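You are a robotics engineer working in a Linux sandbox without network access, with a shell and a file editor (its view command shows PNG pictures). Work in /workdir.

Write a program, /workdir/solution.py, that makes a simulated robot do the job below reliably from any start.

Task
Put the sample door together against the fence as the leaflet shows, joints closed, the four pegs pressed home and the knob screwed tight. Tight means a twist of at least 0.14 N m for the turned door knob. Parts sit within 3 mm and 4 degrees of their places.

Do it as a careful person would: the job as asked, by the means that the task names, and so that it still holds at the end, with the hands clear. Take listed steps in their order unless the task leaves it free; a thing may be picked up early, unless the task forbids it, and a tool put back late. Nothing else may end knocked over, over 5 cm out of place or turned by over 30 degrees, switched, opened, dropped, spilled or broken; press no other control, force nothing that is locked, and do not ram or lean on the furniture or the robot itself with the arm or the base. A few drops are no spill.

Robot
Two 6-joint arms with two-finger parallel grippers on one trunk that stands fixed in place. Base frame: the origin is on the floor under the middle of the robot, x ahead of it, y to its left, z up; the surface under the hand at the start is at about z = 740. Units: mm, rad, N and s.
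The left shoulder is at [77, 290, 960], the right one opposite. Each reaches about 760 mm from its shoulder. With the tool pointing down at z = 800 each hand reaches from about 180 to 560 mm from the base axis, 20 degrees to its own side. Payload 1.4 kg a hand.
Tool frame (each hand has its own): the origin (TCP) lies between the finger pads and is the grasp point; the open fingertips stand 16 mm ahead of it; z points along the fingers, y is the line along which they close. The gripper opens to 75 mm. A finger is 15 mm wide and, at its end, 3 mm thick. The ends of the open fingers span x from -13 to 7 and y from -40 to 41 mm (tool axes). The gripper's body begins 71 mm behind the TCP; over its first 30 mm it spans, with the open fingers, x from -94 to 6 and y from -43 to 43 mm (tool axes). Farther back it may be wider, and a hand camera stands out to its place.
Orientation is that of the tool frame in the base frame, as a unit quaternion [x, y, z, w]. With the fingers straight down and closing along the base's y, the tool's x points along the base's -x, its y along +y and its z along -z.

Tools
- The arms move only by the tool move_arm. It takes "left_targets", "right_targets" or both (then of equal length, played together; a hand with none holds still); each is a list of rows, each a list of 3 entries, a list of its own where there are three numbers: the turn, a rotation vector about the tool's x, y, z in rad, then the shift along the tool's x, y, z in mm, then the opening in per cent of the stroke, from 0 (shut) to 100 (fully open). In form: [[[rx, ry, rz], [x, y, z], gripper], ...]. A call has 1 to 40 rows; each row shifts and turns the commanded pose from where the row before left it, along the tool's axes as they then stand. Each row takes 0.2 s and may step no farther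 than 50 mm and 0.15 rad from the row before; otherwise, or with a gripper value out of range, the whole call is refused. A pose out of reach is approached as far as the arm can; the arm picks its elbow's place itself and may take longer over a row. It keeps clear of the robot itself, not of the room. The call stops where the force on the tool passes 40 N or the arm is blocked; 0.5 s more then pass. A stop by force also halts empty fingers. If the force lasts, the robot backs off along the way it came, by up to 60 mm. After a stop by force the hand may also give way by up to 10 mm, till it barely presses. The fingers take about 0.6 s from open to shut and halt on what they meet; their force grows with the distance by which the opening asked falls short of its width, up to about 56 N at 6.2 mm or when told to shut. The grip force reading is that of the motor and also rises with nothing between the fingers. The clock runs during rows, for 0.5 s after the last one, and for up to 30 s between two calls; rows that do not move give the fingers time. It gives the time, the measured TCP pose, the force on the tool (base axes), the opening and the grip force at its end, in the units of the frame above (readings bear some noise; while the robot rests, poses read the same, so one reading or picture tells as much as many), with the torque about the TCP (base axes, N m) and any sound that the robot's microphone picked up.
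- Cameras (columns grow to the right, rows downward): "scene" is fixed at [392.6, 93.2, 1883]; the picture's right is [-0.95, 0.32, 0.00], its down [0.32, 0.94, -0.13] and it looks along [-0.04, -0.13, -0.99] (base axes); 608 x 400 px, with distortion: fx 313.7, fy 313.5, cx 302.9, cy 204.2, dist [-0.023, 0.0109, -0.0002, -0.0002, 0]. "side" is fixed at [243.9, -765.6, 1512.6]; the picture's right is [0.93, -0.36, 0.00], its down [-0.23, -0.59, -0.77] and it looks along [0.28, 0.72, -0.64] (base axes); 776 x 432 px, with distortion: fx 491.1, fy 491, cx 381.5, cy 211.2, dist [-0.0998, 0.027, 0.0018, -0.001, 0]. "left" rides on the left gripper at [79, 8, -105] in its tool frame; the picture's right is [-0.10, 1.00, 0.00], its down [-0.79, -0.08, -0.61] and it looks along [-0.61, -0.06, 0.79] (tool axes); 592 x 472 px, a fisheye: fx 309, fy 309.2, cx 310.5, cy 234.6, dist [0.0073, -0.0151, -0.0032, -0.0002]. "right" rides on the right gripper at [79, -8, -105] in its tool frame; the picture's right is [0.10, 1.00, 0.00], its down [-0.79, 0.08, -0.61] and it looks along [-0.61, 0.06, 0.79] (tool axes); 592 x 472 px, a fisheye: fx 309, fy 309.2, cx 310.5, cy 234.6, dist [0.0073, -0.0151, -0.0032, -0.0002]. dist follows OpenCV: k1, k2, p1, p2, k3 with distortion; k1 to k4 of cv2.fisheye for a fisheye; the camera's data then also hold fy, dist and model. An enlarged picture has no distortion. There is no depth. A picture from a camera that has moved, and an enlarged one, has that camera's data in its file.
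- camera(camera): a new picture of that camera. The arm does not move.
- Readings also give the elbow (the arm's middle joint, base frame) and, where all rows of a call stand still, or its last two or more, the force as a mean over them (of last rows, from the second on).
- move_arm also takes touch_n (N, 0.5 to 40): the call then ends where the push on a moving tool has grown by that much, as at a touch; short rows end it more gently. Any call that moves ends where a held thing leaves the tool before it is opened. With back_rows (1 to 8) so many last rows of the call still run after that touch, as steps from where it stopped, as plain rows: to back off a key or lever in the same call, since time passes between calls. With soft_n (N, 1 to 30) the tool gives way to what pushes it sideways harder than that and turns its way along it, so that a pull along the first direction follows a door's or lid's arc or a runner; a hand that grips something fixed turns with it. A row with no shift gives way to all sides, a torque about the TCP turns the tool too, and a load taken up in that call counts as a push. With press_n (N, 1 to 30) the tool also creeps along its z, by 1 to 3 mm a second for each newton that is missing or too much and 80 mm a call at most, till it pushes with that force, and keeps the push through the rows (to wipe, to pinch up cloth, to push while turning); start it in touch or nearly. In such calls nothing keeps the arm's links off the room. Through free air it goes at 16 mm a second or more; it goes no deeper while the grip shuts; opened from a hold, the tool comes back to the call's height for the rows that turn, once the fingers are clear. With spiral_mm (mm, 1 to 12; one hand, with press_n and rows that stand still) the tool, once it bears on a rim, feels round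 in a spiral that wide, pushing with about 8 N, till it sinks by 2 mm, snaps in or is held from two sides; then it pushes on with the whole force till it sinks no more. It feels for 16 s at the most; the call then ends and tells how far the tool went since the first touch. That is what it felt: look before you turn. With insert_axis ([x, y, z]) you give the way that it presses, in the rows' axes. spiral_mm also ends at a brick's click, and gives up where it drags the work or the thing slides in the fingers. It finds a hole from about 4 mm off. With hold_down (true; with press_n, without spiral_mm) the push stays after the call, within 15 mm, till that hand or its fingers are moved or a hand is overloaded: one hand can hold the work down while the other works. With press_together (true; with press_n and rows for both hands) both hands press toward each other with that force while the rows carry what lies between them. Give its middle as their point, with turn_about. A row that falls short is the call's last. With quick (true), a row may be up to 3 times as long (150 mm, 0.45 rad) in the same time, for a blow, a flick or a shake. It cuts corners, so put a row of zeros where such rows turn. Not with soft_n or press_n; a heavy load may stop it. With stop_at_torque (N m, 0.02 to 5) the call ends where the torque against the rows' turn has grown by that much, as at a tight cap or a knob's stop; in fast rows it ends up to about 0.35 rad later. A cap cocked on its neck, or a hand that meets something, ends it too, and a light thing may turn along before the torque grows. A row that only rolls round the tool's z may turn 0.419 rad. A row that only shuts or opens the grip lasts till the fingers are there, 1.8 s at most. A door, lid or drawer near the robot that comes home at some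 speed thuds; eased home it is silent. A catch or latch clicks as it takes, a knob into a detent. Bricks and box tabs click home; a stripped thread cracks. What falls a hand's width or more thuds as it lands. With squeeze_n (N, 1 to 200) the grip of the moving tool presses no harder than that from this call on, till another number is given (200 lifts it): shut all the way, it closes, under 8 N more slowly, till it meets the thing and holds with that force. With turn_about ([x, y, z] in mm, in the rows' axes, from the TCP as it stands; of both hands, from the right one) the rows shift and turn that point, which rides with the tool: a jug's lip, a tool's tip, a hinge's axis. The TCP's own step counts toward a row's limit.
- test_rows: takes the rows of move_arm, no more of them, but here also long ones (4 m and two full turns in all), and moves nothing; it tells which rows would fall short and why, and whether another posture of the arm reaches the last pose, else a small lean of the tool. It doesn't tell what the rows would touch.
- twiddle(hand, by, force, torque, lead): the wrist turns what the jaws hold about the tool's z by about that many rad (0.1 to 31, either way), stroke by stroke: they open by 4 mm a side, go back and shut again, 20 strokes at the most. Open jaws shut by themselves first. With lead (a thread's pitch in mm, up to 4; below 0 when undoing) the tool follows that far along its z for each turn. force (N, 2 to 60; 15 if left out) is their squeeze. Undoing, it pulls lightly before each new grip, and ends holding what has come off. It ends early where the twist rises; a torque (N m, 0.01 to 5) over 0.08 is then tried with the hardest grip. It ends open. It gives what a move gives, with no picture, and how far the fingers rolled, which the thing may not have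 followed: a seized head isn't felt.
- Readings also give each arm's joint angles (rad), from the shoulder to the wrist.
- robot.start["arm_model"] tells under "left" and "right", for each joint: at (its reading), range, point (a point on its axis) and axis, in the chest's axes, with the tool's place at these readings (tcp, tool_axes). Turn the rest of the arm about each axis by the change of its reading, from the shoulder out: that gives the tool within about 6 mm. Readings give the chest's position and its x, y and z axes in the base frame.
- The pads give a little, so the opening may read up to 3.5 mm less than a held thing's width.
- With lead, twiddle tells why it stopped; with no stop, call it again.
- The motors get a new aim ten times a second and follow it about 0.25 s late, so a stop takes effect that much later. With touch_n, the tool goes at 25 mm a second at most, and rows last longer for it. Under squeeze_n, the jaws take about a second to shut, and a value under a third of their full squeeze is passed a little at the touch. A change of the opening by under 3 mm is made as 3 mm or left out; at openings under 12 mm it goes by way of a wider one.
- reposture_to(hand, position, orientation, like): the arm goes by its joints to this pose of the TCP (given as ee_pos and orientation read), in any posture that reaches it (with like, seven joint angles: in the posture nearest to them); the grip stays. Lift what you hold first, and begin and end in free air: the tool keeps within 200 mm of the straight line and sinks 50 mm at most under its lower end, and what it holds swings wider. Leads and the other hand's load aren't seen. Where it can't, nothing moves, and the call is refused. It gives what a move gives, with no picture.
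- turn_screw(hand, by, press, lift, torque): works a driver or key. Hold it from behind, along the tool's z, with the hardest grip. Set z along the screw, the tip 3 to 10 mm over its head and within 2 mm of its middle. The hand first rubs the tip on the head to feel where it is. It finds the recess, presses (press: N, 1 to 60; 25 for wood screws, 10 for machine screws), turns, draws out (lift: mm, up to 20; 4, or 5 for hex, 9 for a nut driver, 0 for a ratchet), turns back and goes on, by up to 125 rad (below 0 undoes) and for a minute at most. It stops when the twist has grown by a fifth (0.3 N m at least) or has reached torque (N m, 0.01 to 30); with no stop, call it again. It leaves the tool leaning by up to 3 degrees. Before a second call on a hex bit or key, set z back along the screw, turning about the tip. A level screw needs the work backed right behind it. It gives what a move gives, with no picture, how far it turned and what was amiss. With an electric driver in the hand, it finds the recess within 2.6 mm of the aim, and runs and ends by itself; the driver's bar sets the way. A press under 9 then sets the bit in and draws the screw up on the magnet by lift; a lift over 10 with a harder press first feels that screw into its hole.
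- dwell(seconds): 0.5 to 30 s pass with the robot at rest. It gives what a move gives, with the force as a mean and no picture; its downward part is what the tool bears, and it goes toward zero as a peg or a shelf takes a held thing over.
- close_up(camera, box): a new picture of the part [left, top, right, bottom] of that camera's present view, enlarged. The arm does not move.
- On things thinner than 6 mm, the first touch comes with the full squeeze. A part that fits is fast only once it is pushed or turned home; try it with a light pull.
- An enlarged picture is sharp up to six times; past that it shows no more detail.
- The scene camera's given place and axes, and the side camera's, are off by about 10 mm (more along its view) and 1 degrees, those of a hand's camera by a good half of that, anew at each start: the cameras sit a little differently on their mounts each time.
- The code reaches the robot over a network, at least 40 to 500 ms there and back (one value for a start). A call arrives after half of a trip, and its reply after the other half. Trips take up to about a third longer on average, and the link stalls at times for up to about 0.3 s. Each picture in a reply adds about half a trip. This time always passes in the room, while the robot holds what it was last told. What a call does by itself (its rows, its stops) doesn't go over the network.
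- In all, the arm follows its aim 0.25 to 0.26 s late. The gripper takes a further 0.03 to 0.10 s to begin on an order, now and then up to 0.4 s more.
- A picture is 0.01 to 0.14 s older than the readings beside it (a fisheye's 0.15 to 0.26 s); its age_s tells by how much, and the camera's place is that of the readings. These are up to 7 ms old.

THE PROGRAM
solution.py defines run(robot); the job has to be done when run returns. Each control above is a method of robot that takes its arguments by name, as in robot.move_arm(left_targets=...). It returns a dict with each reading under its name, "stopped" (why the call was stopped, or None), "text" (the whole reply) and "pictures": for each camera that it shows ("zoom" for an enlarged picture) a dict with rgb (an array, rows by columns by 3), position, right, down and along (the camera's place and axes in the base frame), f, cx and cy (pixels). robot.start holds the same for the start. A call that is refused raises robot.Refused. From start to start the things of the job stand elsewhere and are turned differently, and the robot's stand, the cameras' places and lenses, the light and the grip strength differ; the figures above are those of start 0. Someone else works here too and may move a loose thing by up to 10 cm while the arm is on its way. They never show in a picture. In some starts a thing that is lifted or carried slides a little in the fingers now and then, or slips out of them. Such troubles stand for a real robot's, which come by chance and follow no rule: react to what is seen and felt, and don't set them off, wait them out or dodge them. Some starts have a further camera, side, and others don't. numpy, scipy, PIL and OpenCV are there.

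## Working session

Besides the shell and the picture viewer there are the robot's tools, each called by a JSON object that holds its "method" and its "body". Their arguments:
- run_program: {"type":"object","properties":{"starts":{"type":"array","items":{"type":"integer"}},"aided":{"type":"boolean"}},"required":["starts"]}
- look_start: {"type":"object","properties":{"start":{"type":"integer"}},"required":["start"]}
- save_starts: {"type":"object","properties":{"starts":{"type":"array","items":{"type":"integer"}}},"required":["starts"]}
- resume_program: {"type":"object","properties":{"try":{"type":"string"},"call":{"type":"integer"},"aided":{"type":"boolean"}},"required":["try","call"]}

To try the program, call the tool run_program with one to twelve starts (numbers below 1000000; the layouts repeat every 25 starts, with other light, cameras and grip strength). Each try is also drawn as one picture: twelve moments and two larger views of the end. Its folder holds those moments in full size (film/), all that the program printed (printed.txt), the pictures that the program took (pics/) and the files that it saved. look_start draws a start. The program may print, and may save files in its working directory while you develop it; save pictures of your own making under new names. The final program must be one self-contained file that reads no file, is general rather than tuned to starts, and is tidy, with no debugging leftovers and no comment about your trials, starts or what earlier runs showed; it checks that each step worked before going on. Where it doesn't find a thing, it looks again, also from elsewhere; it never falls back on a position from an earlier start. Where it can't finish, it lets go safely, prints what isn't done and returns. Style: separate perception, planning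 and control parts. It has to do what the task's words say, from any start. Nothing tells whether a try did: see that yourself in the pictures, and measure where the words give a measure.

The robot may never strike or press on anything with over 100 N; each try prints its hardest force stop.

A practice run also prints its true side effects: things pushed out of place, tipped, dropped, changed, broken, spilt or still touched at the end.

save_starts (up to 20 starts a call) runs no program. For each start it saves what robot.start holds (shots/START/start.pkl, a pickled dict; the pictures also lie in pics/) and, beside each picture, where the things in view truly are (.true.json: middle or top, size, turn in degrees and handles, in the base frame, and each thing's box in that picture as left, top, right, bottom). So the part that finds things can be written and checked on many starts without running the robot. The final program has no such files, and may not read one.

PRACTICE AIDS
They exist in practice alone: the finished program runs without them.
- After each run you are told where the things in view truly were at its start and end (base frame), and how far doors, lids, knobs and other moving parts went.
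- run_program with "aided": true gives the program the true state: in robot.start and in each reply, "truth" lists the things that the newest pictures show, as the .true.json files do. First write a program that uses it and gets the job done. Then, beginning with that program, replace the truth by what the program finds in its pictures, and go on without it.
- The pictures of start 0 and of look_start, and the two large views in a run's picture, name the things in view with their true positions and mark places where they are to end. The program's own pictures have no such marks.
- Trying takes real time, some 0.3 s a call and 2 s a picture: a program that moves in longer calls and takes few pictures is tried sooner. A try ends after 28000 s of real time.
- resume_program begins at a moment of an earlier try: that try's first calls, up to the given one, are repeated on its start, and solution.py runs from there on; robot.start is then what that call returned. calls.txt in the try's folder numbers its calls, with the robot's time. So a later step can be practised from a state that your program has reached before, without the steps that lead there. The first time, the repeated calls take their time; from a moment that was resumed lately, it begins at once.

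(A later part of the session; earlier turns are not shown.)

View /workdir/runs/042_start417/film.png

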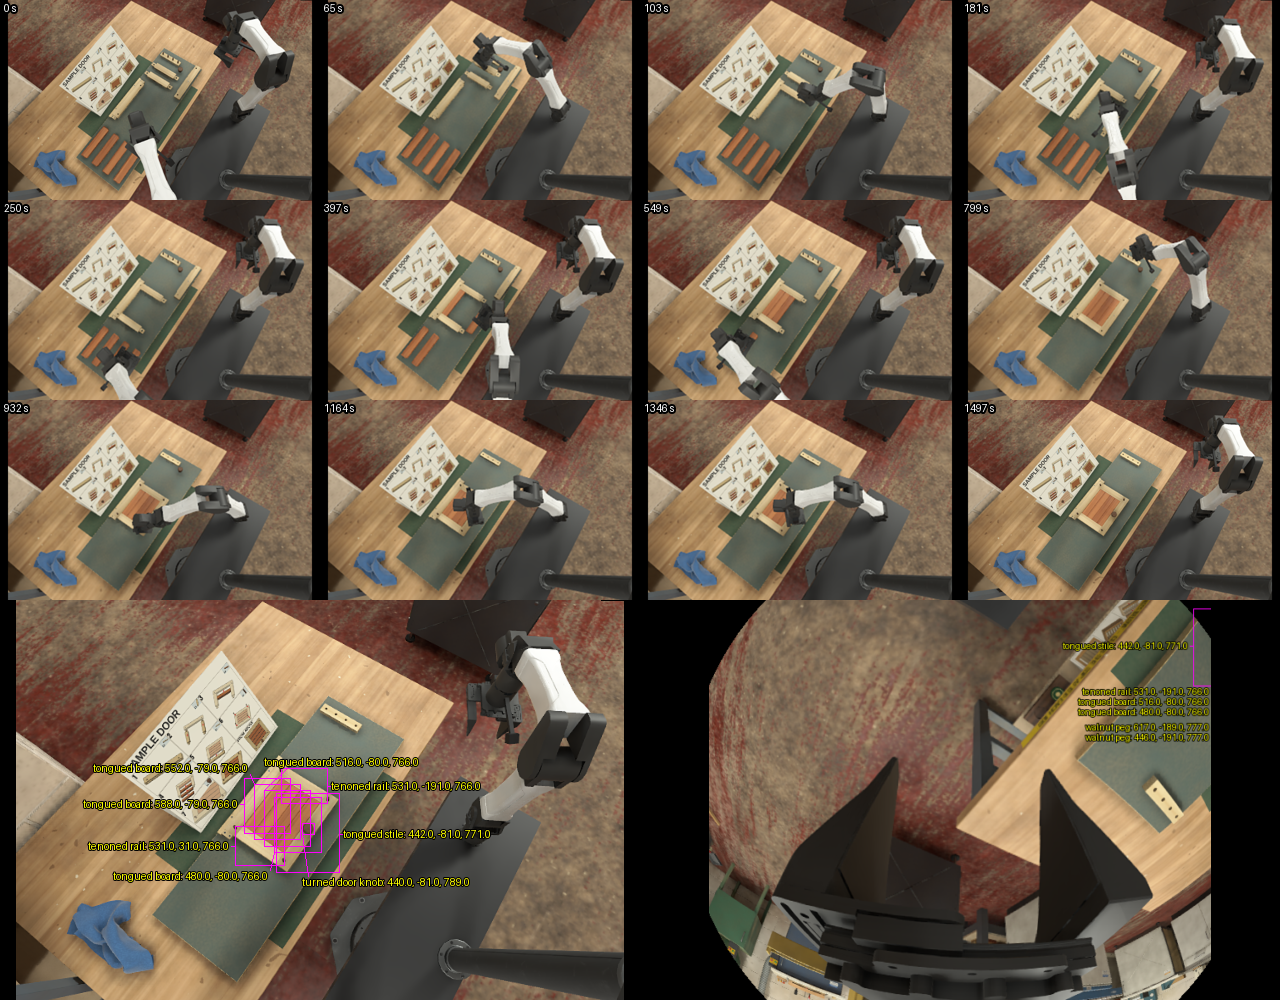

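{"method": "run_program", "body": {"starts": [500,503,504,505,506,508,511,513,516,518,523,524], "aided": false}}

```text
start 500: the program ran to its end; ended at 1855 s after 968 calls; force stops 0; side effects: none; picture: runs/043_start500/film.png
truly, at the start (base frame, mm): tongued stile middle [344.0, -275.0, 771.0], turned 90.0 degrees; tenoned rail middle [500.0, -185.0, 766.0], turned -90.0 degrees; tenoned rail middle [600.0, -297.0, 766.0], turned -94.0 degrees; tongued board middle [350.0, 325.0, 766.0], turned -90.0 degrees; tongued board middle [424.0, 325.0, 766.0], turned -90.0 degrees; tongued board middle [498.0, 325.0, 766.0], turned -90.0 degrees; tongued board middle [572.0, 325.0, 766.0], turned -90.0 degrees; walnut peg middle [465.0, -355.0, 776.0], turned 0.0 degrees; walnut peg middle [503.0, -355.0, 776.0], turned 0.0 degrees; walnut peg middle [541.0, -355.0, 776.0], turned 0.0 degrees; walnut peg middle [579.0, -355.0, 776.0], turned 0.0 degrees; turned door knob middle [419.0, -318.0, 771.0], turned 63.0 degrees; sample door kit board middle [460.0, 20.0, 755.0], turned -90.0 degrees; grooved stile middle [572.0, 20.0, 766.0], turned -90.0 degrees
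truly, at the end (base frame, mm): tongued stile middle [392.0, 20.0, 771.0], turned 90.0 degrees; tenoned rail middle [481.0, -91.0, 766.0], turned -90.0 degrees; tenoned rail middle [481.0, 131.0, 766.0], turned 90.0 degrees; tongued board middle [537.0, 20.0, 766.0], turned -90.0 degrees; tongued board middle [501.0, 21.0, 766.0], turned -90.0 degrees; tongued board middle [465.0, 21.0, 766.0], turned -90.0 degrees; tongued board middle [429.0, 21.0, 766.0], turned -90.0 degrees; walnut peg middle [567.0, -90.0, 777.0], turned 35.0 degrees; walnut peg middle [396.0, 130.0, 777.0], turned -176.0 degrees; walnut peg middle [567.0, 130.0, 777.0], turned 117.0 degrees; walnut peg middle [396.0, -90.0, 777.0], turned 41.0 degrees; turned door knob middle [390.0, 20.0, 789.0], turned -140.0 degrees
While pressing peg 2 home: the peg isn't where it was.
While pressing peg 4 home: the right arm stopped short: out of reach.
The door is finished.

start 503: the program ran to its end; ended at 1558 s after 849 calls; force stops 0; side effects: none; picture: runs/043_start503/film.png
truly, at the start (base frame, mm): tongued stile middle [375.0, -282.0, 771.0], turned 88.0 degrees; tenoned rail middle [550.0, -185.0, 766.0], turned -90.0 degrees; tenoned rail middle [550.0, -260.0, 766.0], turned -90.0 degrees; tongued board middle [381.0, 306.0, 766.0], turned 117.0 degrees; tongued board middle [479.0, 373.0, 766.0], turned -90.0 degrees; tongued board middle [548.0, 325.0, 766.0], turned -90.0 degrees; tongued board middle [622.0, 325.0, 766.0], turned -90.0 degrees; walnut peg middle [515.0, -355.0, 776.0], turned 0.0 degrees; walnut peg middle [553.0, -355.0, 776.0], turned 0.0 degrees; walnut peg middle [591.0, -355.0, 776.0], turned 0.0 degrees; walnut peg middle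 [629.0, -355.0, 776.0], turned 0.0 degrees; turned door knob middle [446.0, -312.0, 771.0], turned -101.0 degrees; sample door kit board middle [510.0, 20.0, 755.0], turned -90.0 degrees; grooved stile middle [622.0, 20.0, 766.0], turned -90.0 degrees
truly, at the end (base frame, mm): tongued stile middle [443.0, 20.0, 771.0], turned 90.0 degrees; tenoned rail middle [531.0, 130.0, 766.0], turned 90.0 degrees; tenoned rail middle [531.0, -92.0, 766.0], turned -90.0 degrees; tongued board middle [588.0, 19.0, 766.0], turned -90.0 degrees; tongued board middle [552.0, 19.0, 766.0], turned -90.0 degrees; tongued board middle [516.0, 19.0, 766.0], turned -90.0 degrees; tongued board middle [480.0, 19.0, 766.0], turned -90.0 degrees; walnut peg middle [617.0, -91.0, 777.0], turned 32.0 degrees; walnut peg middle [617.0, 129.0, 777.0], turned 95.0 degrees; walnut peg middle [446.0, -90.0, 777.0], turned 38.0 degrees; walnut peg middle [446.0, 130.0, 777.0], turned 61.0 degrees; turned door knob middle [440.0, 20.0, 789.0], turned 54.0 degrees
While pushing the tongued stile home: the tongued stile is stuck.
The door is finished.

start 504: the program ran to its end; ended at 2257 s after 955 calls; force stops 0; side effects: none; picture: runs/043_start504/film.png
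truly, at the start (base frame, mm): tongued stile middle [387.0, -305.0, 771.0], turned 86.0 degrees; tenoned rail middle [550.0, -185.0, 766.0], turned -90.0 degrees; tenoned rail middle [563.0, -274.0, 766.0], turned -106.0 degrees; tongued board middle [400.0, 325.0, 766.0], turned -90.0 degrees; tongued board middle [474.0, 325.0, 766.0], turned -90.0 degrees; tongued board middle [548.0, 325.0, 766.0], turned -90.0 degrees; tongued board middle [622.0, 325.0, 766.0], turned -90.0 degrees; walnut peg middle [515.0, -355.0, 776.0], turned 0.0 degrees; walnut peg middle [553.0, -355.0, 776.0], turned 0.0 degrees; walnut peg middle [591.0, -355.0, 776.0], turned 0.0 degrees; walnut peg middle [629.0, -355.0, 776.0], turned 0.0 degrees; turned door knob middle [481.0, -354.0, 771.0], turned -86.0 degrees; sample door kit board middle [510.0, 20.0, 755.0], turned -90.0 degrees; grooved stile middle [622.0, 20.0, 766.0], turned -90.0 degrees
truly, at the end (base frame, mm): tongued stile middle [443.0, 20.0, 771.0], turned 90.0 degrees; tenoned rail middle [531.0, -91.0, 766.0], turned -90.0 degrees; tenoned rail middle [531.0, 131.0, 766.0], turned 90.0 degrees; tongued board middle [588.0, 20.0, 766.0], turned -90.0 degrees; tongued board middle [552.0, 20.0, 766.0], turned -90.0 degrees; tongued board middle [516.0, 20.0, 766.0], turned -90.0 degrees; tongued board middle [480.0, 20.0, 766.0], turned -90.0 degrees; walnut peg middle [617.0, -90.0, 777.0], turned 32.0 degrees; walnut peg middle [617.0, 130.0, 777.0], turned 105.0 degrees; walnut peg middle [446.0, -90.0, 777.0], turned 48.0 degrees; walnut peg middle [629.0, -355.0, 776.0], turned 15.0 degrees; turned door knob middle [481.0, -354.0, 771.0], turned -86.0 degrees
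While laying board 3: the left arm stopped short: stopped in row 5 (left hand): the held thing left the tool; the commanded pose is now the measured one.
While pressing peg 3 home: the peg hasn't snapped in.
While pressing peg 4 home: the right arm stopped short: stopped in row 6 (right hand): the held thing left the tool; the commanded pose is now the measured one.
While pressing peg 4 home: no hand can take the peg.
While pressing peg 4 home: the peg isn't where it was.
While pressing peg 4 home: no hand can take the peg.
While pressing peg 4 home: no loose peg is to be seen.
While pressing peg 4 home: the kit doesn't show as expected in the right camera.
While pressing peg 4 home: the peg isn't where it was.
While pressing peg 4 home: the peg isn't where it was.
While pressing peg 4 home: no hand can take the peg.
Not done: pressing peg 4 home and the steps after it.

start 505: the program ran to its end; ended at 940 s after 541 calls; force stops 0; side effects: none; picture: runs/043_start505/film.png
truly, at the start (base frame, mm): tongued stile middle [344.0, -425.0, 771.0], turned 90.0 degrees; tenoned rail middle [500.0, -335.0, 766.0], turned -90.0 degrees; tenoned rail middle [604.0, -425.0, 766.0], turned 106.0 degrees; tongued board middle [314.0, 223.0, 766.0], turned -75.0 degrees; tongued board middle [424.0, 175.0, 766.0], turned -90.0 degrees; tongued board middle [490.0, 156.0, 766.0], turned -93.0 degrees; tongued board middle [572.0, 175.0, 766.0], turned -90.0 degrees; walnut peg middle [465.0, -505.0, 776.0], turned 0.0 degrees; walnut peg middle [503.0, -505.0, 776.0], turned 0.0 degrees; walnut peg middle [541.0, -505.0, 776.0], turned 0.0 degrees; walnut peg middle [579.0, -505.0, 776.0], turned 0.0 degrees; turned door knob middle [429.0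, -444.0, 771.0], turned -123.0 degrees; sample door kit board middle [460.0, -130.0, 755.0], turned -90.0 degrees; grooved stile middle [572.0, -130.0, 766.0], turned -90.0 degrees
truly, at the end (base frame, mm): tongued stile middle [343.0, -425.0, 771.0], turned 90.0 degrees; tenoned rail middle [484.0, -308.0, 773.0], turned -91.0 degrees; tenoned rail middle [446.0, -20.0, 766.0], turned 89.0 degrees; tongued board middle [314.0, 223.0, 766.0], turned -74.0 degrees; tongued board middle [424.0, 175.0, 766.0], turned -90.0 degrees; tongued board middle [491.0, 156.0, 766.0], turned -93.0 degrees; tongued board middle [572.0, 175.0, 766.0], turned -90.0 degrees; walnut peg middle [465.0, -505.0, 776.0], turned 0.0 degrees; walnut peg middle [503.0, -505.0, 776.0], turned 0.0 degrees; walnut peg middle [541.0, -505.0, 776.0], turned 0.0 degrees; walnut peg middle [579.0, -505.0, 776.0], turned 0.0 degrees; turned door knob middle [429.0, -444.0, 771.0], turned -123.0 degrees
While laying the left rail: the right arm stopped short: stopped in row 6 (right hand): the held thing left the tool; the commanded pose is now the measured one.
While laying the left rail: the right arm stopped short: stopped in row 6 (right hand): the held thing left the tool; the commanded pose is now the measured one.
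While clearing the rail out of the way: the right hand is held back by [-7.  0. -4.] mm.
While clearing the grooved stile out of the way: there is no free place for the grooved stile.
While clearing the grooved stile out of the way: there is no free place for the grooved stile.
While clearing the grooved stile out of the way: there is no free place for the grooved stile.
While clearing the grooved stile out of the way: there is no free place for the grooved stile.
While clearing the grooved stile out of the way: there is no free place for the grooved stile.
While clearing the grooved stile out of the way: there is no free place for the grooved stile.
While clearing the grooved stile out of the way: there is no free place for the grooved stile.
While clearing the grooved stile out of the way: there is no free place for the grooved stile.
While clearing the rail out of the way: the kit doesn't show as expected in the right camera.
While clearing the rail out of the way: the right hand is held back by [-8. -0. -3.] mm.
While clearing the grooved stile out of the way: there is no free place for the grooved stile.
Not done: clearing the grooved stile out of the way and the steps after it.

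start 506: the program ran to its end; ended at 1385 s after 755 calls; force stops 0; side effects: none; picture: runs/043_start506/film.png
truly, at the start (base frame, mm): tongued stile middle [344.0, -325.0, 771.0], turned 90.0 degrees; tenoned rail middle [500.0, -235.0, 766.0], turned -90.0 degrees; tenoned rail middle [500.0, -310.0, 766.0], turned -90.0 degrees; tongued board middle [354.0, 177.0, 766.0], turned -96.0 degrees; tongued board middle [424.0, 275.0, 766.0], turned -90.0 degrees; tongued board middle [498.0, 275.0, 766.0], turned -90.0 degrees; tongued board middle [572.0, 275.0, 766.0], turned -90.0 degrees; walnut peg middle [465.0, -405.0, 776.0], turned 0.0 degrees; walnut peg middle [503.0, -405.0, 776.0], turned 0.0 degrees; walnut peg middle [541.0, -405.0, 776.0], turned 0.0 degrees; walnut peg middle [579.0, -405.0, 776.0], turned 0.0 degrees; turned door knob middle [422.0, -364.0, 771.0], turned -117.0 degrees; sample door kit board middle [460.0, -30.0, 755.0], turned -90.0 degrees; grooved stile middle [572.0, -30.0, 766.0], turned -90.0 degrees
truly, at the end (base frame, mm): tongued stile middle [393.0, -31.0, 771.0], turned 90.0 degrees; tenoned rail middle [481.0, 80.0, 766.0], turned 90.0 degrees; tenoned rail middle [481.0, -142.0, 766.0], turned -90.0 degrees; tongued board middle [538.0, -31.0, 766.0], turned -90.0 degrees; tongued board middle [502.0, -31.0, 766.0], turned -90.0 degrees; tongued board middle [466.0, -31.0, 766.0], turned -90.0 degrees; tongued board middle [430.0, -31.0, 766.0], turned -90.0 degrees; walnut peg middle [567.0, -141.0, 777.0], turned 34.0 degrees; walnut peg middle [567.0, 79.0, 777.0], turned 52.0 degrees; walnut peg middle [396.0, -141.0, 777.0], turned 40.0 degrees; walnut peg middle [396.0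, 79.0, 777.0], turned 63.0 degrees; turned door knob middle [390.0, -31.0, 789.0], turned 47.0 degrees
The door is finished.

start 508: the program ran to its end; ended at 1638 s after 863 calls; force stops 0; side effects: none; picture: runs/043_start508/film.png
truly, at the start (base frame, mm): tongued stile middle [394.0, -375.0, 771.0], turned 90.0 degrees; tenoned rail middle [550.0, -285.0, 766.0], turned -90.0 degrees; tenoned rail middle [550.0, -360.0, 766.0], turned -90.0 degrees; tongued board middle [352.0, -65.0, 763.0], turned -73.0 degrees; tongued board middle [474.0, 225.0, 766.0], turned -90.0 degrees; tongued board middle [548.0, 225.0, 766.0], turned -90.0 degrees; tongued board middle [622.0, 225.0, 766.0], turned -90.0 degrees; walnut peg middle [515.0, -455.0, 776.0], turned 0.0 degrees; walnut peg middle [553.0, -455.0, 776.0], turned 0.0 degrees; walnut peg middle [591.0, -455.0, 776.0], turned 0.0 degrees; walnut peg middle [629.0, -455.0, 776.0], turned 0.0 degrees; turned door knob middle [472.0, -463.0, 771.0], turned 116.0 degrees; sample door kit board middle [510.0, -80.0, 755.0], turned -90.0 degrees; grooved stile middle [622.0, -80.0, 766.0], turned -90.0 degrees
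truly, at the end (base frame, mm): tongued stile middle [443.0, -80.0, 771.0], turned 90.0 degrees; tenoned rail middle [531.0, 32.0, 766.0], turned 90.0 degrees; tenoned rail middle [531.0, -190.0, 766.0], turned -90.0 degrees; tongued board middle [588.0, -79.0, 766.0], turned -90.0 degrees; tongued board middle [552.0, -79.0, 766.0], turned -90.0 degrees; tongued board middle [516.0, -79.0, 766.0], turned -90.0 degrees; tongued board middle [480.0, -79.0, 766.0], turned -90.0 degrees; walnut peg middle [617.0, -190.0, 777.0], turned 29.0 degrees; walnut peg middle [617.0, 30.0, 777.0], turned 106.0 degrees; walnut peg middle [446.0, -190.0, 777.0], turned 31.0 degrees; walnut peg middle [446.0, 30.0, 777.0], turned 54.0 degrees; turned door knob middle [440.0, -80.0, 789.0], turned -85.0 degrees
While screwing the knob tight: the knob hasn't come tight on its seat.
The door is finished.

start 511: the program ran to its end; ended at 1421 s after 760 calls; force stops 0; side effects: none; picture: runs/043_start511/film.png
truly, at the start (base frame, mm): tongued stile middle [344.0, -325.0, 771.0], turned 90.0 degrees; tenoned rail middle [500.0, -235.0, 766.0], turned -90.0 degrees; tenoned rail middle [500.0, -310.0, 766.0], turned -90.0 degrees; tongued board middle [350.0, 275.0, 766.0], turned -90.0 degrees; tongued board middle [424.0, 275.0, 766.0], turned -90.0 degrees; tongued board middle [498.0, 275.0, 766.0], turned -90.0 degrees; tongued board middle [572.0, 275.0, 766.0], turned -90.0 degrees; walnut peg middle [465.0, -405.0, 776.0], turned 0.0 degrees; walnut peg middle [503.0, -405.0, 776.0], turned 0.0 degrees; walnut peg middle [541.0, -405.0, 776.0], turned 0.0 degrees; walnut peg middle [579.0, -405.0, 776.0], turned 0.0 degrees; turned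 door knob middle [413.0, -386.0, 771.0], turned -163.0 degrees; sample door kit board middle [460.0, -30.0, 755.0], turned -90.0 degrees; grooved stile middle [572.0, -30.0, 766.0], turned -90.0 degrees
truly, at the end (base frame, mm): tongued stile middle [393.0, -30.0, 771.0], turned 90.0 degrees; tenoned rail middle [481.0, 81.0, 766.0], turned 90.0 degrees; tenoned rail middle [481.0, -141.0, 766.0], turned -90.0 degrees; tongued board middle [538.0, -30.0, 766.0], turned -90.0 degrees; tongued board middle [502.0, -29.0, 766.0], turned -90.0 degrees; tongued board middle [466.0, -29.0, 766.0], turned -90.0 degrees; tongued board middle [430.0, -29.0, 766.0], turned -90.0 degrees; walnut peg middle [567.0, -140.0, 777.0], turned 32.0 degrees; walnut peg middle [567.0, 80.0, 777.0], turned 50.0 degrees; walnut peg middle [396.0, -140.0, 777.0], turned 39.0 degrees; walnut peg middle [396.0, 80.0, 777.0], turned 61.0 degrees; turned door knob middle [390.0, -30.0, 789.0], turned 1.0 degrees
The door is finished.

start 513: the program ran to its end; ended at 1410 s after 787 calls; force stops 0; side effects: none; picture: runs/043_start513/film.png
truly, at the start (base frame, mm): tongued stile middle [320.0, -318.0, 771.0], turned -99.0 degrees; tenoned rail middle [500.0, -185.0, 766.0], turned -90.0 degrees; tenoned rail middle [561.0, -282.0, 766.0], turned -72.0 degrees; tongued board middle [309.0, 417.0, 765.0], turned -120.0 degrees; tongued board middle [424.0, 325.0, 766.0], turned -90.0 degrees; tongued board middle [498.0, 325.0, 766.0], turned -90.0 degrees; tongued board middle [572.0, 325.0, 766.0], turned -90.0 degrees; walnut peg middle [465.0, -355.0, 776.0], turned 0.0 degrees; walnut peg middle [503.0, -355.0, 776.0], turned 0.0 degrees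; walnut peg middle [541.0, -355.0, 776.0], turned 0.0 degrees; walnut peg middle [579.0, -355.0, 776.0], turned 0.0 degrees; turned door knob middle [410.0, -364.0, 771.0], turned 155.0 degrees; sample door kit board middle [460.0, 20.0, 755.0], turned -90.0 degrees; grooved stile middle [572.0, 20.0, 766.0], turned -90.0 degrees
truly, at the end (base frame, mm): tongued stile middle [393.0, 20.0, 771.0], turned 90.0 degrees; tenoned rail middle [481.0, -92.0, 766.0], turned -90.0 degrees; tenoned rail middle [481.0, 131.0, 766.0], turned 90.0 degrees; tongued board middle [430.0, 20.0, 766.0], turned -90.0 degrees; tongued board middle [538.0, 19.0, 766.0], turned -90.0 degrees; tongued board middle [502.0, 20.0, 766.0], turned -90.0 degrees; tongued board middle [466.0, 19.0, 766.0], turned -90.0 degrees; walnut peg middle [567.0, -91.0, 777.0], turned 34.0 degrees; walnut peg middle [567.0, 129.0, 777.0], turned 51.0 degrees; walnut peg middle [396.0, -90.0, 777.0], turned 42.0 degrees; walnut peg middle [396.0, 130.0, 777.0], turned 63.0 degrees; turned door knob middle [390.0, 20.0, 789.0], turned -36.0 degrees
While laying board 2: the left arm stopped short: stopped in row 6 (left hand): the held thing left the tool; the commanded pose is now the measured one.
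While laying board 4: the left arm stopped short: stopped in row 12 (left hand): the held thing left the tool; the commanded pose is now the measured one.
The door is finished.

start 516: the program ran to its end; ended at 1439 s after 842 calls; force stops 0; side effects: none; picture: runs/043_start516/film.png
truly, at the start (base frame, mm): tongued stile middle [319.0, -358.0, 771.0], turned -90.0 degrees; tenoned rail middle [500.0, -235.0, 766.0], turned -90.0 degrees; tenoned rail middle [529.0, -315.0, 766.0], turned 102.0 degrees; tongued board middle [316.0, 284.0, 766.0], turned -65.0 degrees; tongued board middle [419.0, 366.0, 766.0], turned 88.0 degrees; tongued board middle [498.0, 275.0, 766.0], turned -90.0 degrees; tongued board middle [572.0, 275.0, 766.0], turned -90.0 degrees; walnut peg middle [465.0, -405.0, 776.0], turned 0.0 degrees; walnut peg middle [503.0, -405.0, 776.0], turned 0.0 degrees; walnut peg middle [541.0, -405.0, 776.0], turned 0.0 degrees; walnut peg middle [579.0, -405.0, 776.0], turned 0.0 degrees; turned door knob middle [391.0, -376.0, 771.0], turned -142.0 degrees; sample door kit board middle [460.0, -30.0, 755.0], turned -90.0 degrees; grooved stile middle [572.0, -30.0, 766.0], turned -90.0 degrees
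truly, at the end (base frame, mm): tongued stile middle [393.0, -31.0, 771.0], turned 90.0 degrees; tenoned rail middle [481.0, -142.0, 766.0], turned -90.0 degrees; tenoned rail middle [481.0, 80.0, 766.0], turned 90.0 degrees; tongued board middle [538.0, -31.0, 766.0], turned -90.0 degrees; tongued board middle [502.0, -31.0, 766.0], turned -90.0 degrees; tongued board middle [466.0, -31.0, 766.0], turned -90.0 degrees; tongued board middle [430.0, -32.0, 766.0], turned -90.0 degrees; walnut peg middle [567.0, -141.0, 777.0], turned 34.0 degrees; walnut peg middle [567.0, 79.0, 777.0], turned 52.0 degrees; walnut peg middle [396.0, -141.0, 777.0], turned 57.0 degrees; walnut peg middle [396.0, 79.0, 777.0], turned 64.0 degrees; turned door knob middle [390.0, -31.0, 789.0], turned 17.0 degrees
While laying the right rail: the right arm stopped short: stopped in row 6 (right hand): the held thing left the tool; the commanded pose is now the measured one.
While pressing peg 3 home: the peg hasn't snapped in.
The door is finished.

start 518: the program ran to its end; ended at 1470 s after 831 calls; force stops 0; side effects: none; picture: runs/043_start518/film.png
truly, at the start (base frame, mm): tongued stile middle [394.0, -275.0, 771.0], turned 90.0 degrees; tenoned rail middle [550.0, -185.0, 766.0], turned -90.0 degrees; tenoned rail middle [550.0, -260.0, 766.0], turned -90.0 degrees; tongued board middle [387.0, 402.0, 766.0], turned 90.0 degrees; tongued board middle [474.0, 325.0, 766.0], turned -90.0 degrees; tongued board middle [548.0, 325.0, 766.0], turned -90.0 degrees; tongued board middle [622.0, 325.0, 766.0], turned -90.0 degrees; walnut peg middle [515.0, -355.0, 776.0], turned 0.0 degrees; walnut peg middle [553.0, -355.0, 776.0], turned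 0.0 degrees; walnut peg middle [591.0, -355.0, 776.0], turned 0.0 degrees; walnut peg middle [629.0, -355.0, 776.0], turned 0.0 degrees; turned door knob middle [467.0, -364.0, 771.0], turned 6.0 degrees; sample door kit board middle [510.0, 20.0, 755.0], turned -90.0 degrees; grooved stile middle [622.0, 20.0, 766.0], turned -90.0 degrees
truly, at the end (base frame, mm): tongued stile middle [443.0, 19.0, 771.0], turned 90.0 degrees; tenoned rail middle [531.0, 131.0, 766.0], turned 90.0 degrees; tenoned rail middle [531.0, -91.0, 766.0], turned -90.0 degrees; tongued board middle [588.0, 20.0, 766.0], turned -90.0 degrees; tongued board middle [552.0, 20.0, 766.0], turned -90.0 degrees; tongued board middle [516.0, 20.0, 766.0], turned -90.0 degrees; tongued board middle [480.0, 20.0, 766.0], turned -90.0 degrees; walnut peg middle [617.0, -91.0, 777.0], turned 33.0 degrees; walnut peg middle [617.0, 129.0, 777.0], turned 89.0 degrees; walnut peg middle [446.0, -91.0, 777.0], turned 39.0 degrees; walnut peg middle [446.0, 129.0, 777.0], turned 62.0 degrees; turned door knob middle [440.0, 19.0, 789.0], turned 169.0 degrees
While laying the tongued stile: the right arm stopped short: stopped in row 8 (right hand): the held thing left the tool; the commanded pose is now the measured one.
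The door is finished.

start 523: the program ran to its end; ended at 1537 s after 940 calls; force stops 0; side effects: none; picture: runs/043_start523/film.png
truly, at the start (base frame, mm): tongued stile middle [344.0, -225.0, 771.0], turned 90.0 degrees; tenoned rail middle [500.0, -135.0, 766.0], turned -90.0 degrees; tenoned rail middle [566.0, -228.0, 766.0], turned -95.0 degrees; tongued board middle [316.0, 431.0, 766.0], turned -127.0 degrees; tongued board middle [424.0, 375.0, 766.0], turned -90.0 degrees; tongued board middle [498.0, 375.0, 766.0], turned -90.0 degrees; tongued board middle [559.0, 332.0, 766.0], turned -88.0 degrees; walnut peg middle [465.0, -305.0, 776.0], turned 0.0 degrees; walnut peg middle [503.0, -305.0, 776.0], turned 0.0 degrees; walnut peg middle [541.0, -305.0, 776.0], turned 0.0 degrees; walnut peg middle [579.0, -305.0, 776.0], turned 0.0 degrees; turned door knob middle [426.0, -340.0, 771.0], turned -166.0 degrees; sample door kit board middle [460.0, 70.0, 755.0], turned -90.0 degrees; grooved stile middle [572.0, 70.0, 766.0], turned -90.0 degrees
truly, at the end (base frame, mm): tongued stile middle [392.0, 69.0, 771.0], turned 90.0 degrees; tenoned rail middle [481.0, -42.0, 766.0], turned -90.0 degrees; tenoned rail middle [481.0, 180.0, 766.0], turned 90.0 degrees; tongued board middle [538.0, 69.0, 766.0], turned -90.0 degrees; tongued board middle [502.0, 68.0, 766.0], turned -90.0 degrees; tongued board middle [466.0, 68.0, 766.0], turned -90.0 degrees; tongued board middle [430.0, 68.0, 766.0], turned -90.0 degrees; walnut peg middle [567.0, 179.0, 777.0], turned 62.0 degrees; walnut peg middle [396.0, -41.0, 777.0], turned 41.0 degrees; walnut peg middle [396.0, 179.0, 777.0], turned 120.0 degrees; turned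 door knob middle [390.0, 69.0, 789.0], turned 1.0 degrees
The door is finished.

start 524: the program ran to its end; ended at 1298 s after 722 calls; force stops 0; side effects: none; picture: runs/043_start524/film.png
truly, at the start (base frame, mm): tongued stile middle [394.0, -375.0, 771.0], turned 90.0 degrees; tenoned rail middle [550.0, -285.0, 766.0], turned -90.0 degrees; tenoned rail middle [550.0, -360.0, 766.0], turned -90.0 degrees; tongued board middle [377.0, 305.0, 766.0], turned 89.0 degrees; tongued board middle [444.0, 258.0, 766.0], turned -92.0 degrees; tongued board middle [548.0, 225.0, 766.0], turned -90.0 degrees; tongued board middle [622.0, 225.0, 766.0], turned -90.0 degrees; walnut peg middle [515.0, -455.0, 776.0], turned 0.0 degrees; walnut peg middle [553.0, -455.0, 776.0], turned 0.0 degrees; walnut peg middle [591.0, -455.0, 776.0], turned 0.0 degrees; walnut peg middle [629.0, -455.0, 776.0], turned 0.0 degrees; turned door knob middle [453.0, -475.0, 771.0], turned 15.0 degrees; sample door kit board middle [510.0, -80.0, 755.0], turned -90.0 degrees; grooved stile middle [622.0, -80.0, 766.0], turned -90.0 degrees
truly, at the end (base frame, mm): tongued stile middle [442.0, -80.0, 771.0], turned 90.0 degrees; tenoned rail middle [531.0, 31.0, 766.0], turned 90.0 degrees; tenoned rail middle [531.0, -191.0, 766.0], turned -90.0 degrees; tongued board middle [587.0, -79.0, 766.0], turned -90.0 degrees; tongued board middle [551.0, -79.0, 766.0], turned -90.0 degrees; tongued board middle [515.0, -79.0, 766.0], turned -90.0 degrees; tongued board middle [479.0, -80.0, 766.0], turned -90.0 degrees; walnut peg middle [617.0, -190.0, 777.0], turned 30.0 degrees; walnut peg middle [616.0, 30.0, 777.0], turned 48.0 degrees; walnut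 peg middle [446.0, -190.0, 777.0], turned 33.0 degrees; walnut peg middle [445.0, 30.0, 777.0], turned 57.0 degrees; turned door knob middle [440.0, -80.0, 789.0], turned -175.0 degrees
The door is finished.
```

View /workdir/runs/043_start504/film.png

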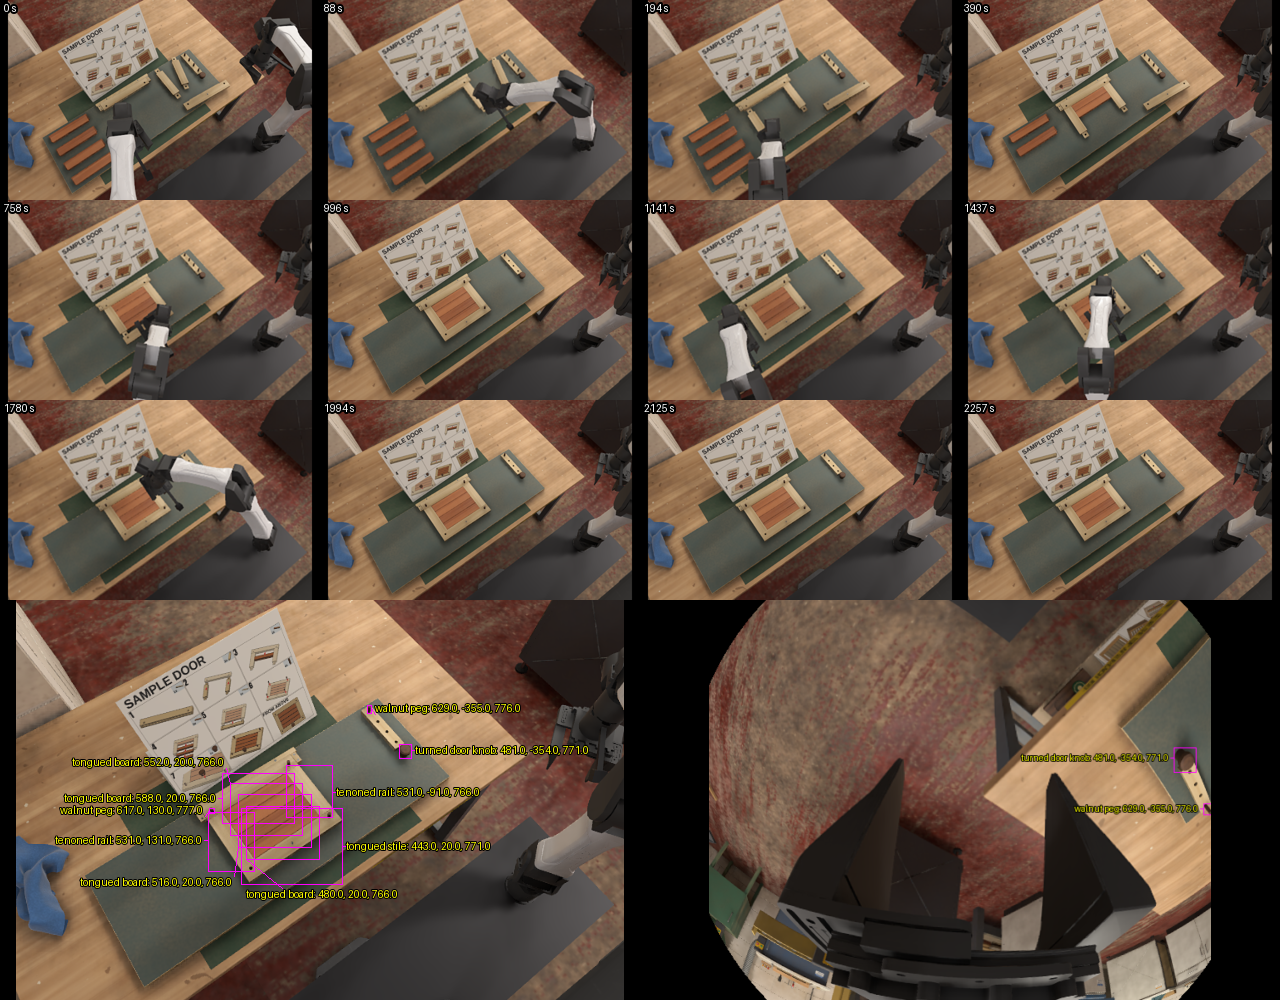

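View /workdir/runs/043_start505/film.png

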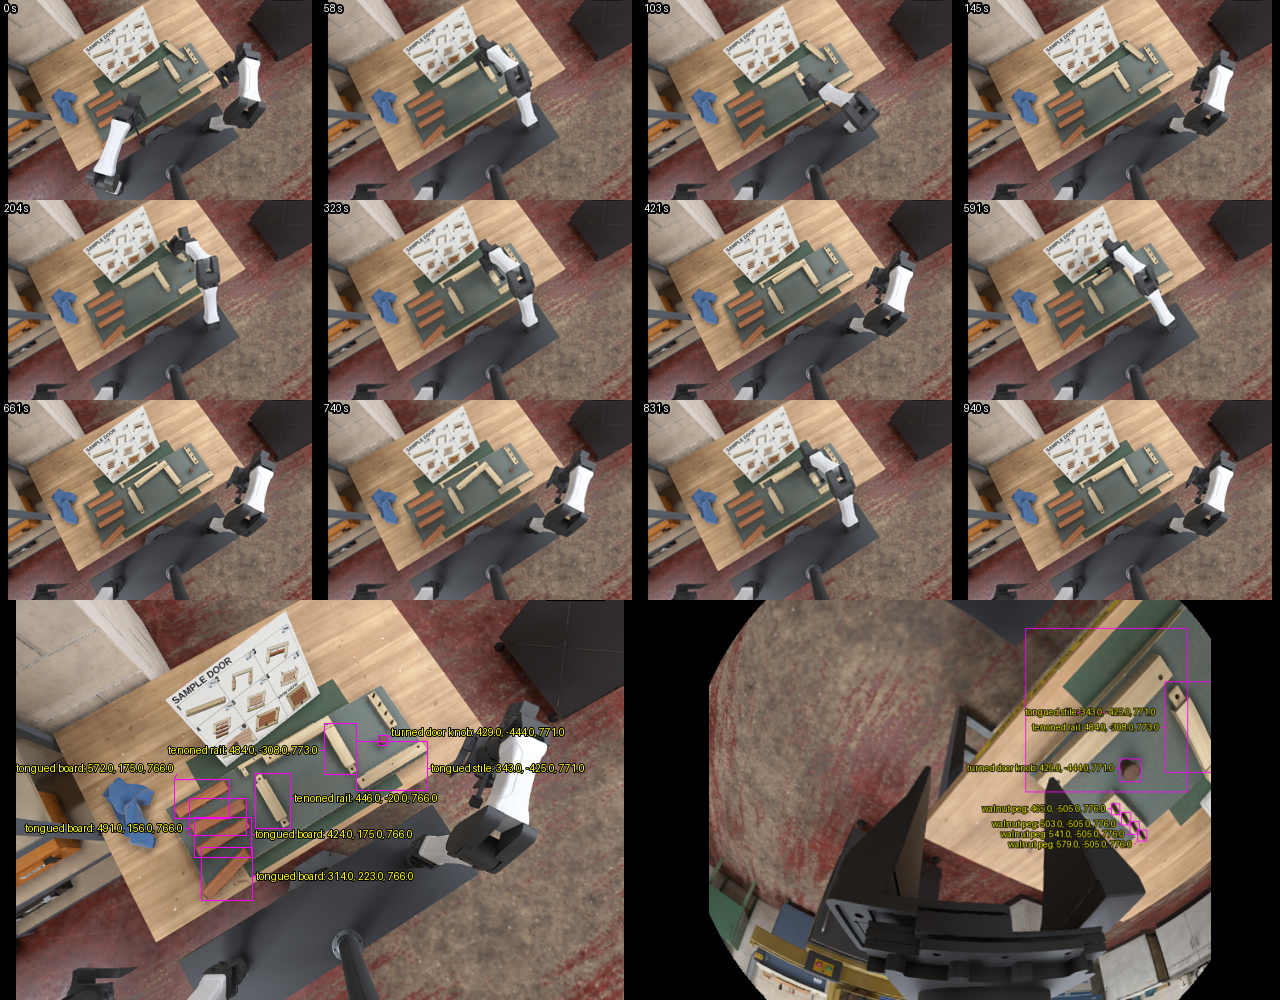

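```bash
cd /workdir && cp solution.py dev/solution_043.py; ls runs/043_start504 | head; ls runs/043_start504/pics | wc -l; grep -n -i "left the tool" runs/043_start50[45]/calls.txt | cut -c1-250; head -5 runs/043_start504/calls.txt | cut -c1-300
```

```text
calls.txt
film
film.png
pics
printed.txt
solution.py
630
1 4.4 s move_arm
2 7.8 s move_arm
3 7.9 s camera
4 8.3 s close_up
5 8.5 s close_up
```

```bash
cd /workdir && cat src/10_geometry.py src/20_models.py
```

```text
# ----------------------------------------------------------------------------
# Geometry (mm, rad; a pose is a 4 x 4 matrix)
# ----------------------------------------------------------------------------

def rotation(vector):
    return Rotation.from_rotvec(np.array(vector, float)).as_matrix()


def rotation_vector(matrix):
    return Rotation.from_matrix(matrix).as_rotvec()


def pose(place=(0, 0, 0), turn=None):
    out = np.eye(4)
    out[:3, 3] = place
    if turn is not None:
        out[:3, :3] = turn
    return out


def flat(x, y, yaw=0.0, z=0.0):
    """A level pose."""
    return pose((x, y, z), rotation((0, 0, yaw)))


def inverse(p):
    return pose(-p[:3, :3].T @ p[:3, 3], p[:3, :3].T)


def carry(p, points):
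    return np.asarray(points, float) @ p[:3, :3].T + p[:3, 3]


def nudge(p, step):
    """Shift a pose and turn it about its own origin, both along the outer axes."""
    return pose(p[:3, 3] + step[:3], rotation(step[3:]) @ p[:3, :3])


def shifted(p, x=0.0, y=0.0, z=0.0):
    return pose(p[:3, 3] + (x, y, z), p[:3, :3])


def gap(a, b):
    """The step that nudges pose a to pose b."""
    return np.r_[b[:3, 3] - a[:3, 3], rotation_vector(b[:3, :3] @ a[:3, :3].T)]


def blend(a, b, share):
    return nudge(a, share * gap(a, b))


def twice(turn):
    """Applies a turn to both halves of a step."""
    return np.kron(np.eye(2), turn)


def yaw_of(p):
    return math.atan2(p[1, 0] - p[0, 1], p[0, 0] + p[1, 1])


def heading(tool):
    """The yaw of a hand that points about down: 0 with the fingers closing along y."""
    return math.atan2(-tool[0, 1], tool[1, 1])


def lean_of(p):
    return math.acos(np.clip(p[2, 2], -1, 1))


def wrap(angle):
    return (angle + math.pi) % (2 * math.pi) - math.pi


def unit(v):
    v = np.asarray(v, float)
    return v / np.maximum(np.linalg.norm(v, axis=-1, keepdims=True), 1e-12)


def spread(shift, turn_deg, lift=None, lean_deg=None):
    """Standard deviations of a pose: sideways, upward, leaning and about the vertical."""
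    lift = shift if lift is None else lift
    lean = math.radians(turn_deg if lean_deg is None else lean_deg)
    return np.array([shift, shift, lift, lean, lean, math.radians(turn_deg)])


# ----------------------------------------------------------------------------
# Perception: what the things look like
#
# Places are given in the kit's frame: the origin lies in the middle of the kit
# board's top, x points at the fence, y to the left and z up.
# ----------------------------------------------------------------------------

PINE, CEDAR, WALNUT, FELT, BLACK, STEEL, UNKNOWN, TABLE, DESK_MAT = range(9)

KIT_HALF = np.array([147.5, 430.0])
KIT_HEIGHT = 17.0
TABLE_HEIGHT = 740.0
FENCE_X = 131.0
HOLDER_Y = -375.0
HOLDER_XS = (5.0, 43.0, 81.0, 119.0)
THICKNESS = 18.0
HOLE_INSET = 6.0
HOLE_Y = 110.0
PEG_LENGTH = 35.0
PEG_FOOT = 2.0
STUD_TOP = 29.0
KNOB_HEIGHT = 28.0
KNOB_HEAD = 20.5
FLAT_PARTS = ("grooved stile", "tongued stile", "rail", "board")
ROUND_PARTS = ("peg", "knob")


class Solid:
    """A convex piece of one material."""

    def __init__(self, corners, material):
        self.corners = np.array(corners, float)
        self.material = material
        hull = ConvexHull(self.corners)
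        _, first, face = np.unique(hull.equations.round(4) + 0.0, axis=0,
                                   return_index=True, return_inverse=True)
        face = face.ravel()
        self.planes = hull.equations[first]
        self.edges = sorted({tuple(sorted(set(hull.simplices[a]) & set(hull.simplices[b])))
                             for a, neighbours in enumerate(hull.neighbors)
                             for b in neighbours if face[a] != face[b]})


class Shape:
    """Convex pieces and round marks (x, y, z, radius), with points along all their edges.

    The marks, and the edges that cross a long shape, tell the most about how it lies.
    """

    def __init__(self, solids, marks=(), step=2.5):
        self.solids = solids
        points, tangents = [], []
        for solid in solids:
            for a, b in solid.edges:
                run = solid.corners[b] - solid.corners[a]
                length = np.linalg.norm(run)
                count = max(1, int(length / step)) if length > 1 else 0
                points += [solid.corners[a] + run * (k + 0.5) / count for k in range(count)]
                tangents += [run / length] * count
        plain = len(points)
        for x, y, z, radius in marks:
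            for angle in np.arange(12) * math.pi / 6:
                points.append((x + radius * math.cos(angle), y + radius * math.sin(angle), z))
                tangents.append((-math.sin(angle), math.cos(angle), 0))
        self.points = np.array(points)
        self.tangents = np.array(tangents)
        self.marked = np.arange(len(points)) >= plain
        self.corners = np.vstack([solid.corners for solid in solids])
        self.low = self.corners.min(axis=0)
        self.high = self.corners.max(axis=0)
        self.middle = (self.low + self.high) / 2
        size = self.high - self.low
        self.telling = self.marked | ((size.max() > 100) & (np.abs(self.tangents[:, size.argmax()]) < 0.5))


def box(xs, ys, zs):
    return list(itertools.product(xs, ys, zs))


def both(value):
    return (-value, value)


def mirrored(corners, x=1, y=1):
    return np.array(corners, float) * (x, y, 1)


def turned(profile, sides=20):
    """Corners of a round piece, from its (radius, height) profile."""
    angles = np.arange(sides) * 2 * math.pi / sides
    grow = 2 / (1 + math.cos(math.pi / sides))
    return [(grow * r * math.cos(a), grow * r * math.sin(a), z) for r, z in profile for a in angles]


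def kit_shape():
    x, y = KIT_HALF
    solids = [Solid(box(both(x), both(y), (-16, -0.05)), PINE),
              Solid(box(both(x - 0.4), both(y - 0.4), (-1, 0)), FELT),
              Solid(box((FENCE_X, 145), both(146), (0, 14)), PINE),
              Solid(box((-10, 134), (HOLDER_Y - 15, HOLDER_Y + 15), (0, 14)), PINE)]
    solids += [Solid(box((102, FENCE_X), (131 * side, 146 * side), (0, 14)), PINE) for side in both(1)]
    screws = [(a, b * side, 14, 3) for side in both(1) for a, b in ((138.5, 90), (108, 138.5), (126, 138.5))]
    return Shape(solids, screws, step=4)


def stile_shape(tongued):
    """Long along y. The mortises open toward +x in the tongued stile, toward -x in the grooved one."""
    slot = (5.4, 12.6)
    pieces = [box(both(19), both(130), (0, slot[0])), box(both(19), both(130), (slot[1], THICKNESS)),
              box(both(19), (122.4, 130), slot), box(both(19), (-130, -122.4), slot),
              box((-19, -9), both(122.4), slot), box((-9, 19 if tongued else 12), both(97.6), slot)]
    facing = 1 if tongued else -1
    solids = [Solid(mirrored(piece, x=facing), PINE) for piece in pieces]
    if tongued:
        solids.append(Solid(box((19, 22.5), both(91), (6, 12)) + box((24,), both(91), (7.5, 10.5)), PINE))
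        solids.append(Solid(turned([(2, THICKNESS), (2, STUD_TOP - 0.6), (1.4, STUD_TOP)], 12), STEEL))
    return Shape(solids, [(facing * HOLE_INSET, y, THICKNESS, 4.25) for y in both(HOLE_Y)])


def rail_shape():
    """Long along x, with the groove toward +y."""
    tenon = box((72, 96), (-11, 13), (6, 12)) + box((99,), (-9, 11), (7.5, 10.5))
    pieces = [box(both(72), both(19), (0, 5.2)), box(both(72), both(19), (12.8, THICKNESS)),
              box(both(72), (-19, 13), (5.2, 12.8)), tenon, mirrored(tenon, x=-1)]
    return Shape([Solid(piece, PINE) for piece in pieces], [(x, 1, 12, 4.7) for x in both(85)])


def board_shape():
    """Long along y, with the tongue toward +x."""
    def face(inner, shoulder, outer):
        return (box(both(18), both(90.5), (inner, shoulder)) + box(both(16.8), both(91.7), (inner, shoulder))
                + box(both(16.5), both(91.7), (outer,)))
    tongue = box((-12, 21.5), both(96.6), (6, 12)) + box((23,), both(95.1), (7.5, 10.5))
    return Shape([Solid(piece, CEDAR) for piece in (face(12.6, 16.5, THICKNESS), face(5.4, 1.5, 0), tongue)])


@functools.lru_cache(maxsize=None)
def finger_shape(opening):
    """Both fingers, in the tool's frame."""
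    tip = box((-6.1, 6.5), (-0.6, 1.9), (16,))
    kink = box((-29.5, 7.1), (0.2, 6.3), (-11.4,))
    root = box((-67.5, 7.2), (3.2, 23), (-52,))
    return Shape([Solid(mirrored(np.add(piece, (0, opening / 2, 0)), y=side), BLACK)
                  for piece in (tip + kink, kink + root) for side in both(1)], step=1.5)


SHAPES = {
    "kit": kit_shape(),
    "grooved stile": stile_shape(False),
    "tongued stile": stile_shape(True),
    "rail": rail_shape(),
    "board": board_shape(),
    "peg": Shape([Solid(turned([(2.8, 0), (4, 4), (4, PEG_LENGTH)], 16), WALNUT)], step=1.2),
    "knob": Shape([Solid(turned([(11, 0), (11, 12.5)]), WALNUT),
                   Solid(turned([(11, 12.5), (15.5, 16), (15.5, 25), (12, KNOB_HEIGHT)]), WALNUT)]),
    "palm": Shape([Solid(box((-110, 14), both(70), (-110, -54)), BLACK)], step=500),
}


class Body:
    """A shape at a pose, and how far that pose may be off."""

    def __init__(self, kind, place, doubt=None, shape=None):
        self.kind = kind
        self.shape = shape or SHAPES[kind]
        self.pose = place
        self.doubt = doubt

    @property
    def middle(self):
        return carry(self.pose, self.shape.middle)

    @property
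    def bottom(self):
        return carry(self.pose, self.shape.corners)[:, 2].min()

    @property
    def axes(self):
        """The axes of the doubt: its own, but the kit's for a round part."""
        return twice(np.eye(3) if self.kind in ROUND_PARTS else self.pose[:3, :3])

    @property
    def covariance(self):
        return self.axes * self.doubt ** 2 @ self.axes.T

    @property
    def has_fallen(self):
        return self.kind in ROUND_PARTS and lean_of(self.pose) > 0.6


def cast(bodies, origin, directions):
    """What rays meet first: distance, index of the body, material and the surface's normal."""
    count = len(directions)
    reach = np.full(count, 1e5)
    owner = np.full(count, -1)
    material = np.full(count, UNKNOWN)
    normal = np.tile((0.0, 0.0, 1.0), (count, 1))
    for index, body in enumerate(bodies):
        start = carry(inverse(body.pose), origin)
        local = directions @ body.pose[:3, :3]
        local[local == 0] = 1e-9
        low, high = (body.shape.low - start) / local, (body.shape.high - start) / local
        near = np.flatnonzero(np.minimum(low, high).max(axis=1) < np.maximum(low, high).min(axis=1))
        for solid in body.shape.solids if len(near) else ():
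            slope = local[near] @ solid.planes[:, :3].T
            slope[slope == 0] = 1e-9
            distance = -(solid.planes[:, :3] @ start + solid.planes[:, 3]) / slope
            entries = np.where(slope < 0, distance, -np.inf)
            entry = entries.max(axis=1)
            hit = (entry > 0) & (entry < np.where(slope > 0, distance, np.inf).min(axis=1)) & (entry < reach[near])
            rays = near[hit]
            reach[rays], owner[rays], material[rays] = entry[hit], index, solid.material
            normal[rays] = solid.planes[entries[hit].argmax(axis=1), :3] @ body.pose[:3, :3].T
    return reach, owner, material, normal


def depth_in(body, points):
    """How deep points lie in a body; below 0, at least how far outside."""
    local = carry(inverse(body.pose), points)
    return np.max([-(local @ solid.planes[:, :3].T + solid.planes[:, 3]).max(axis=-1)
                   for solid in body.shape.solids], axis=0)
```

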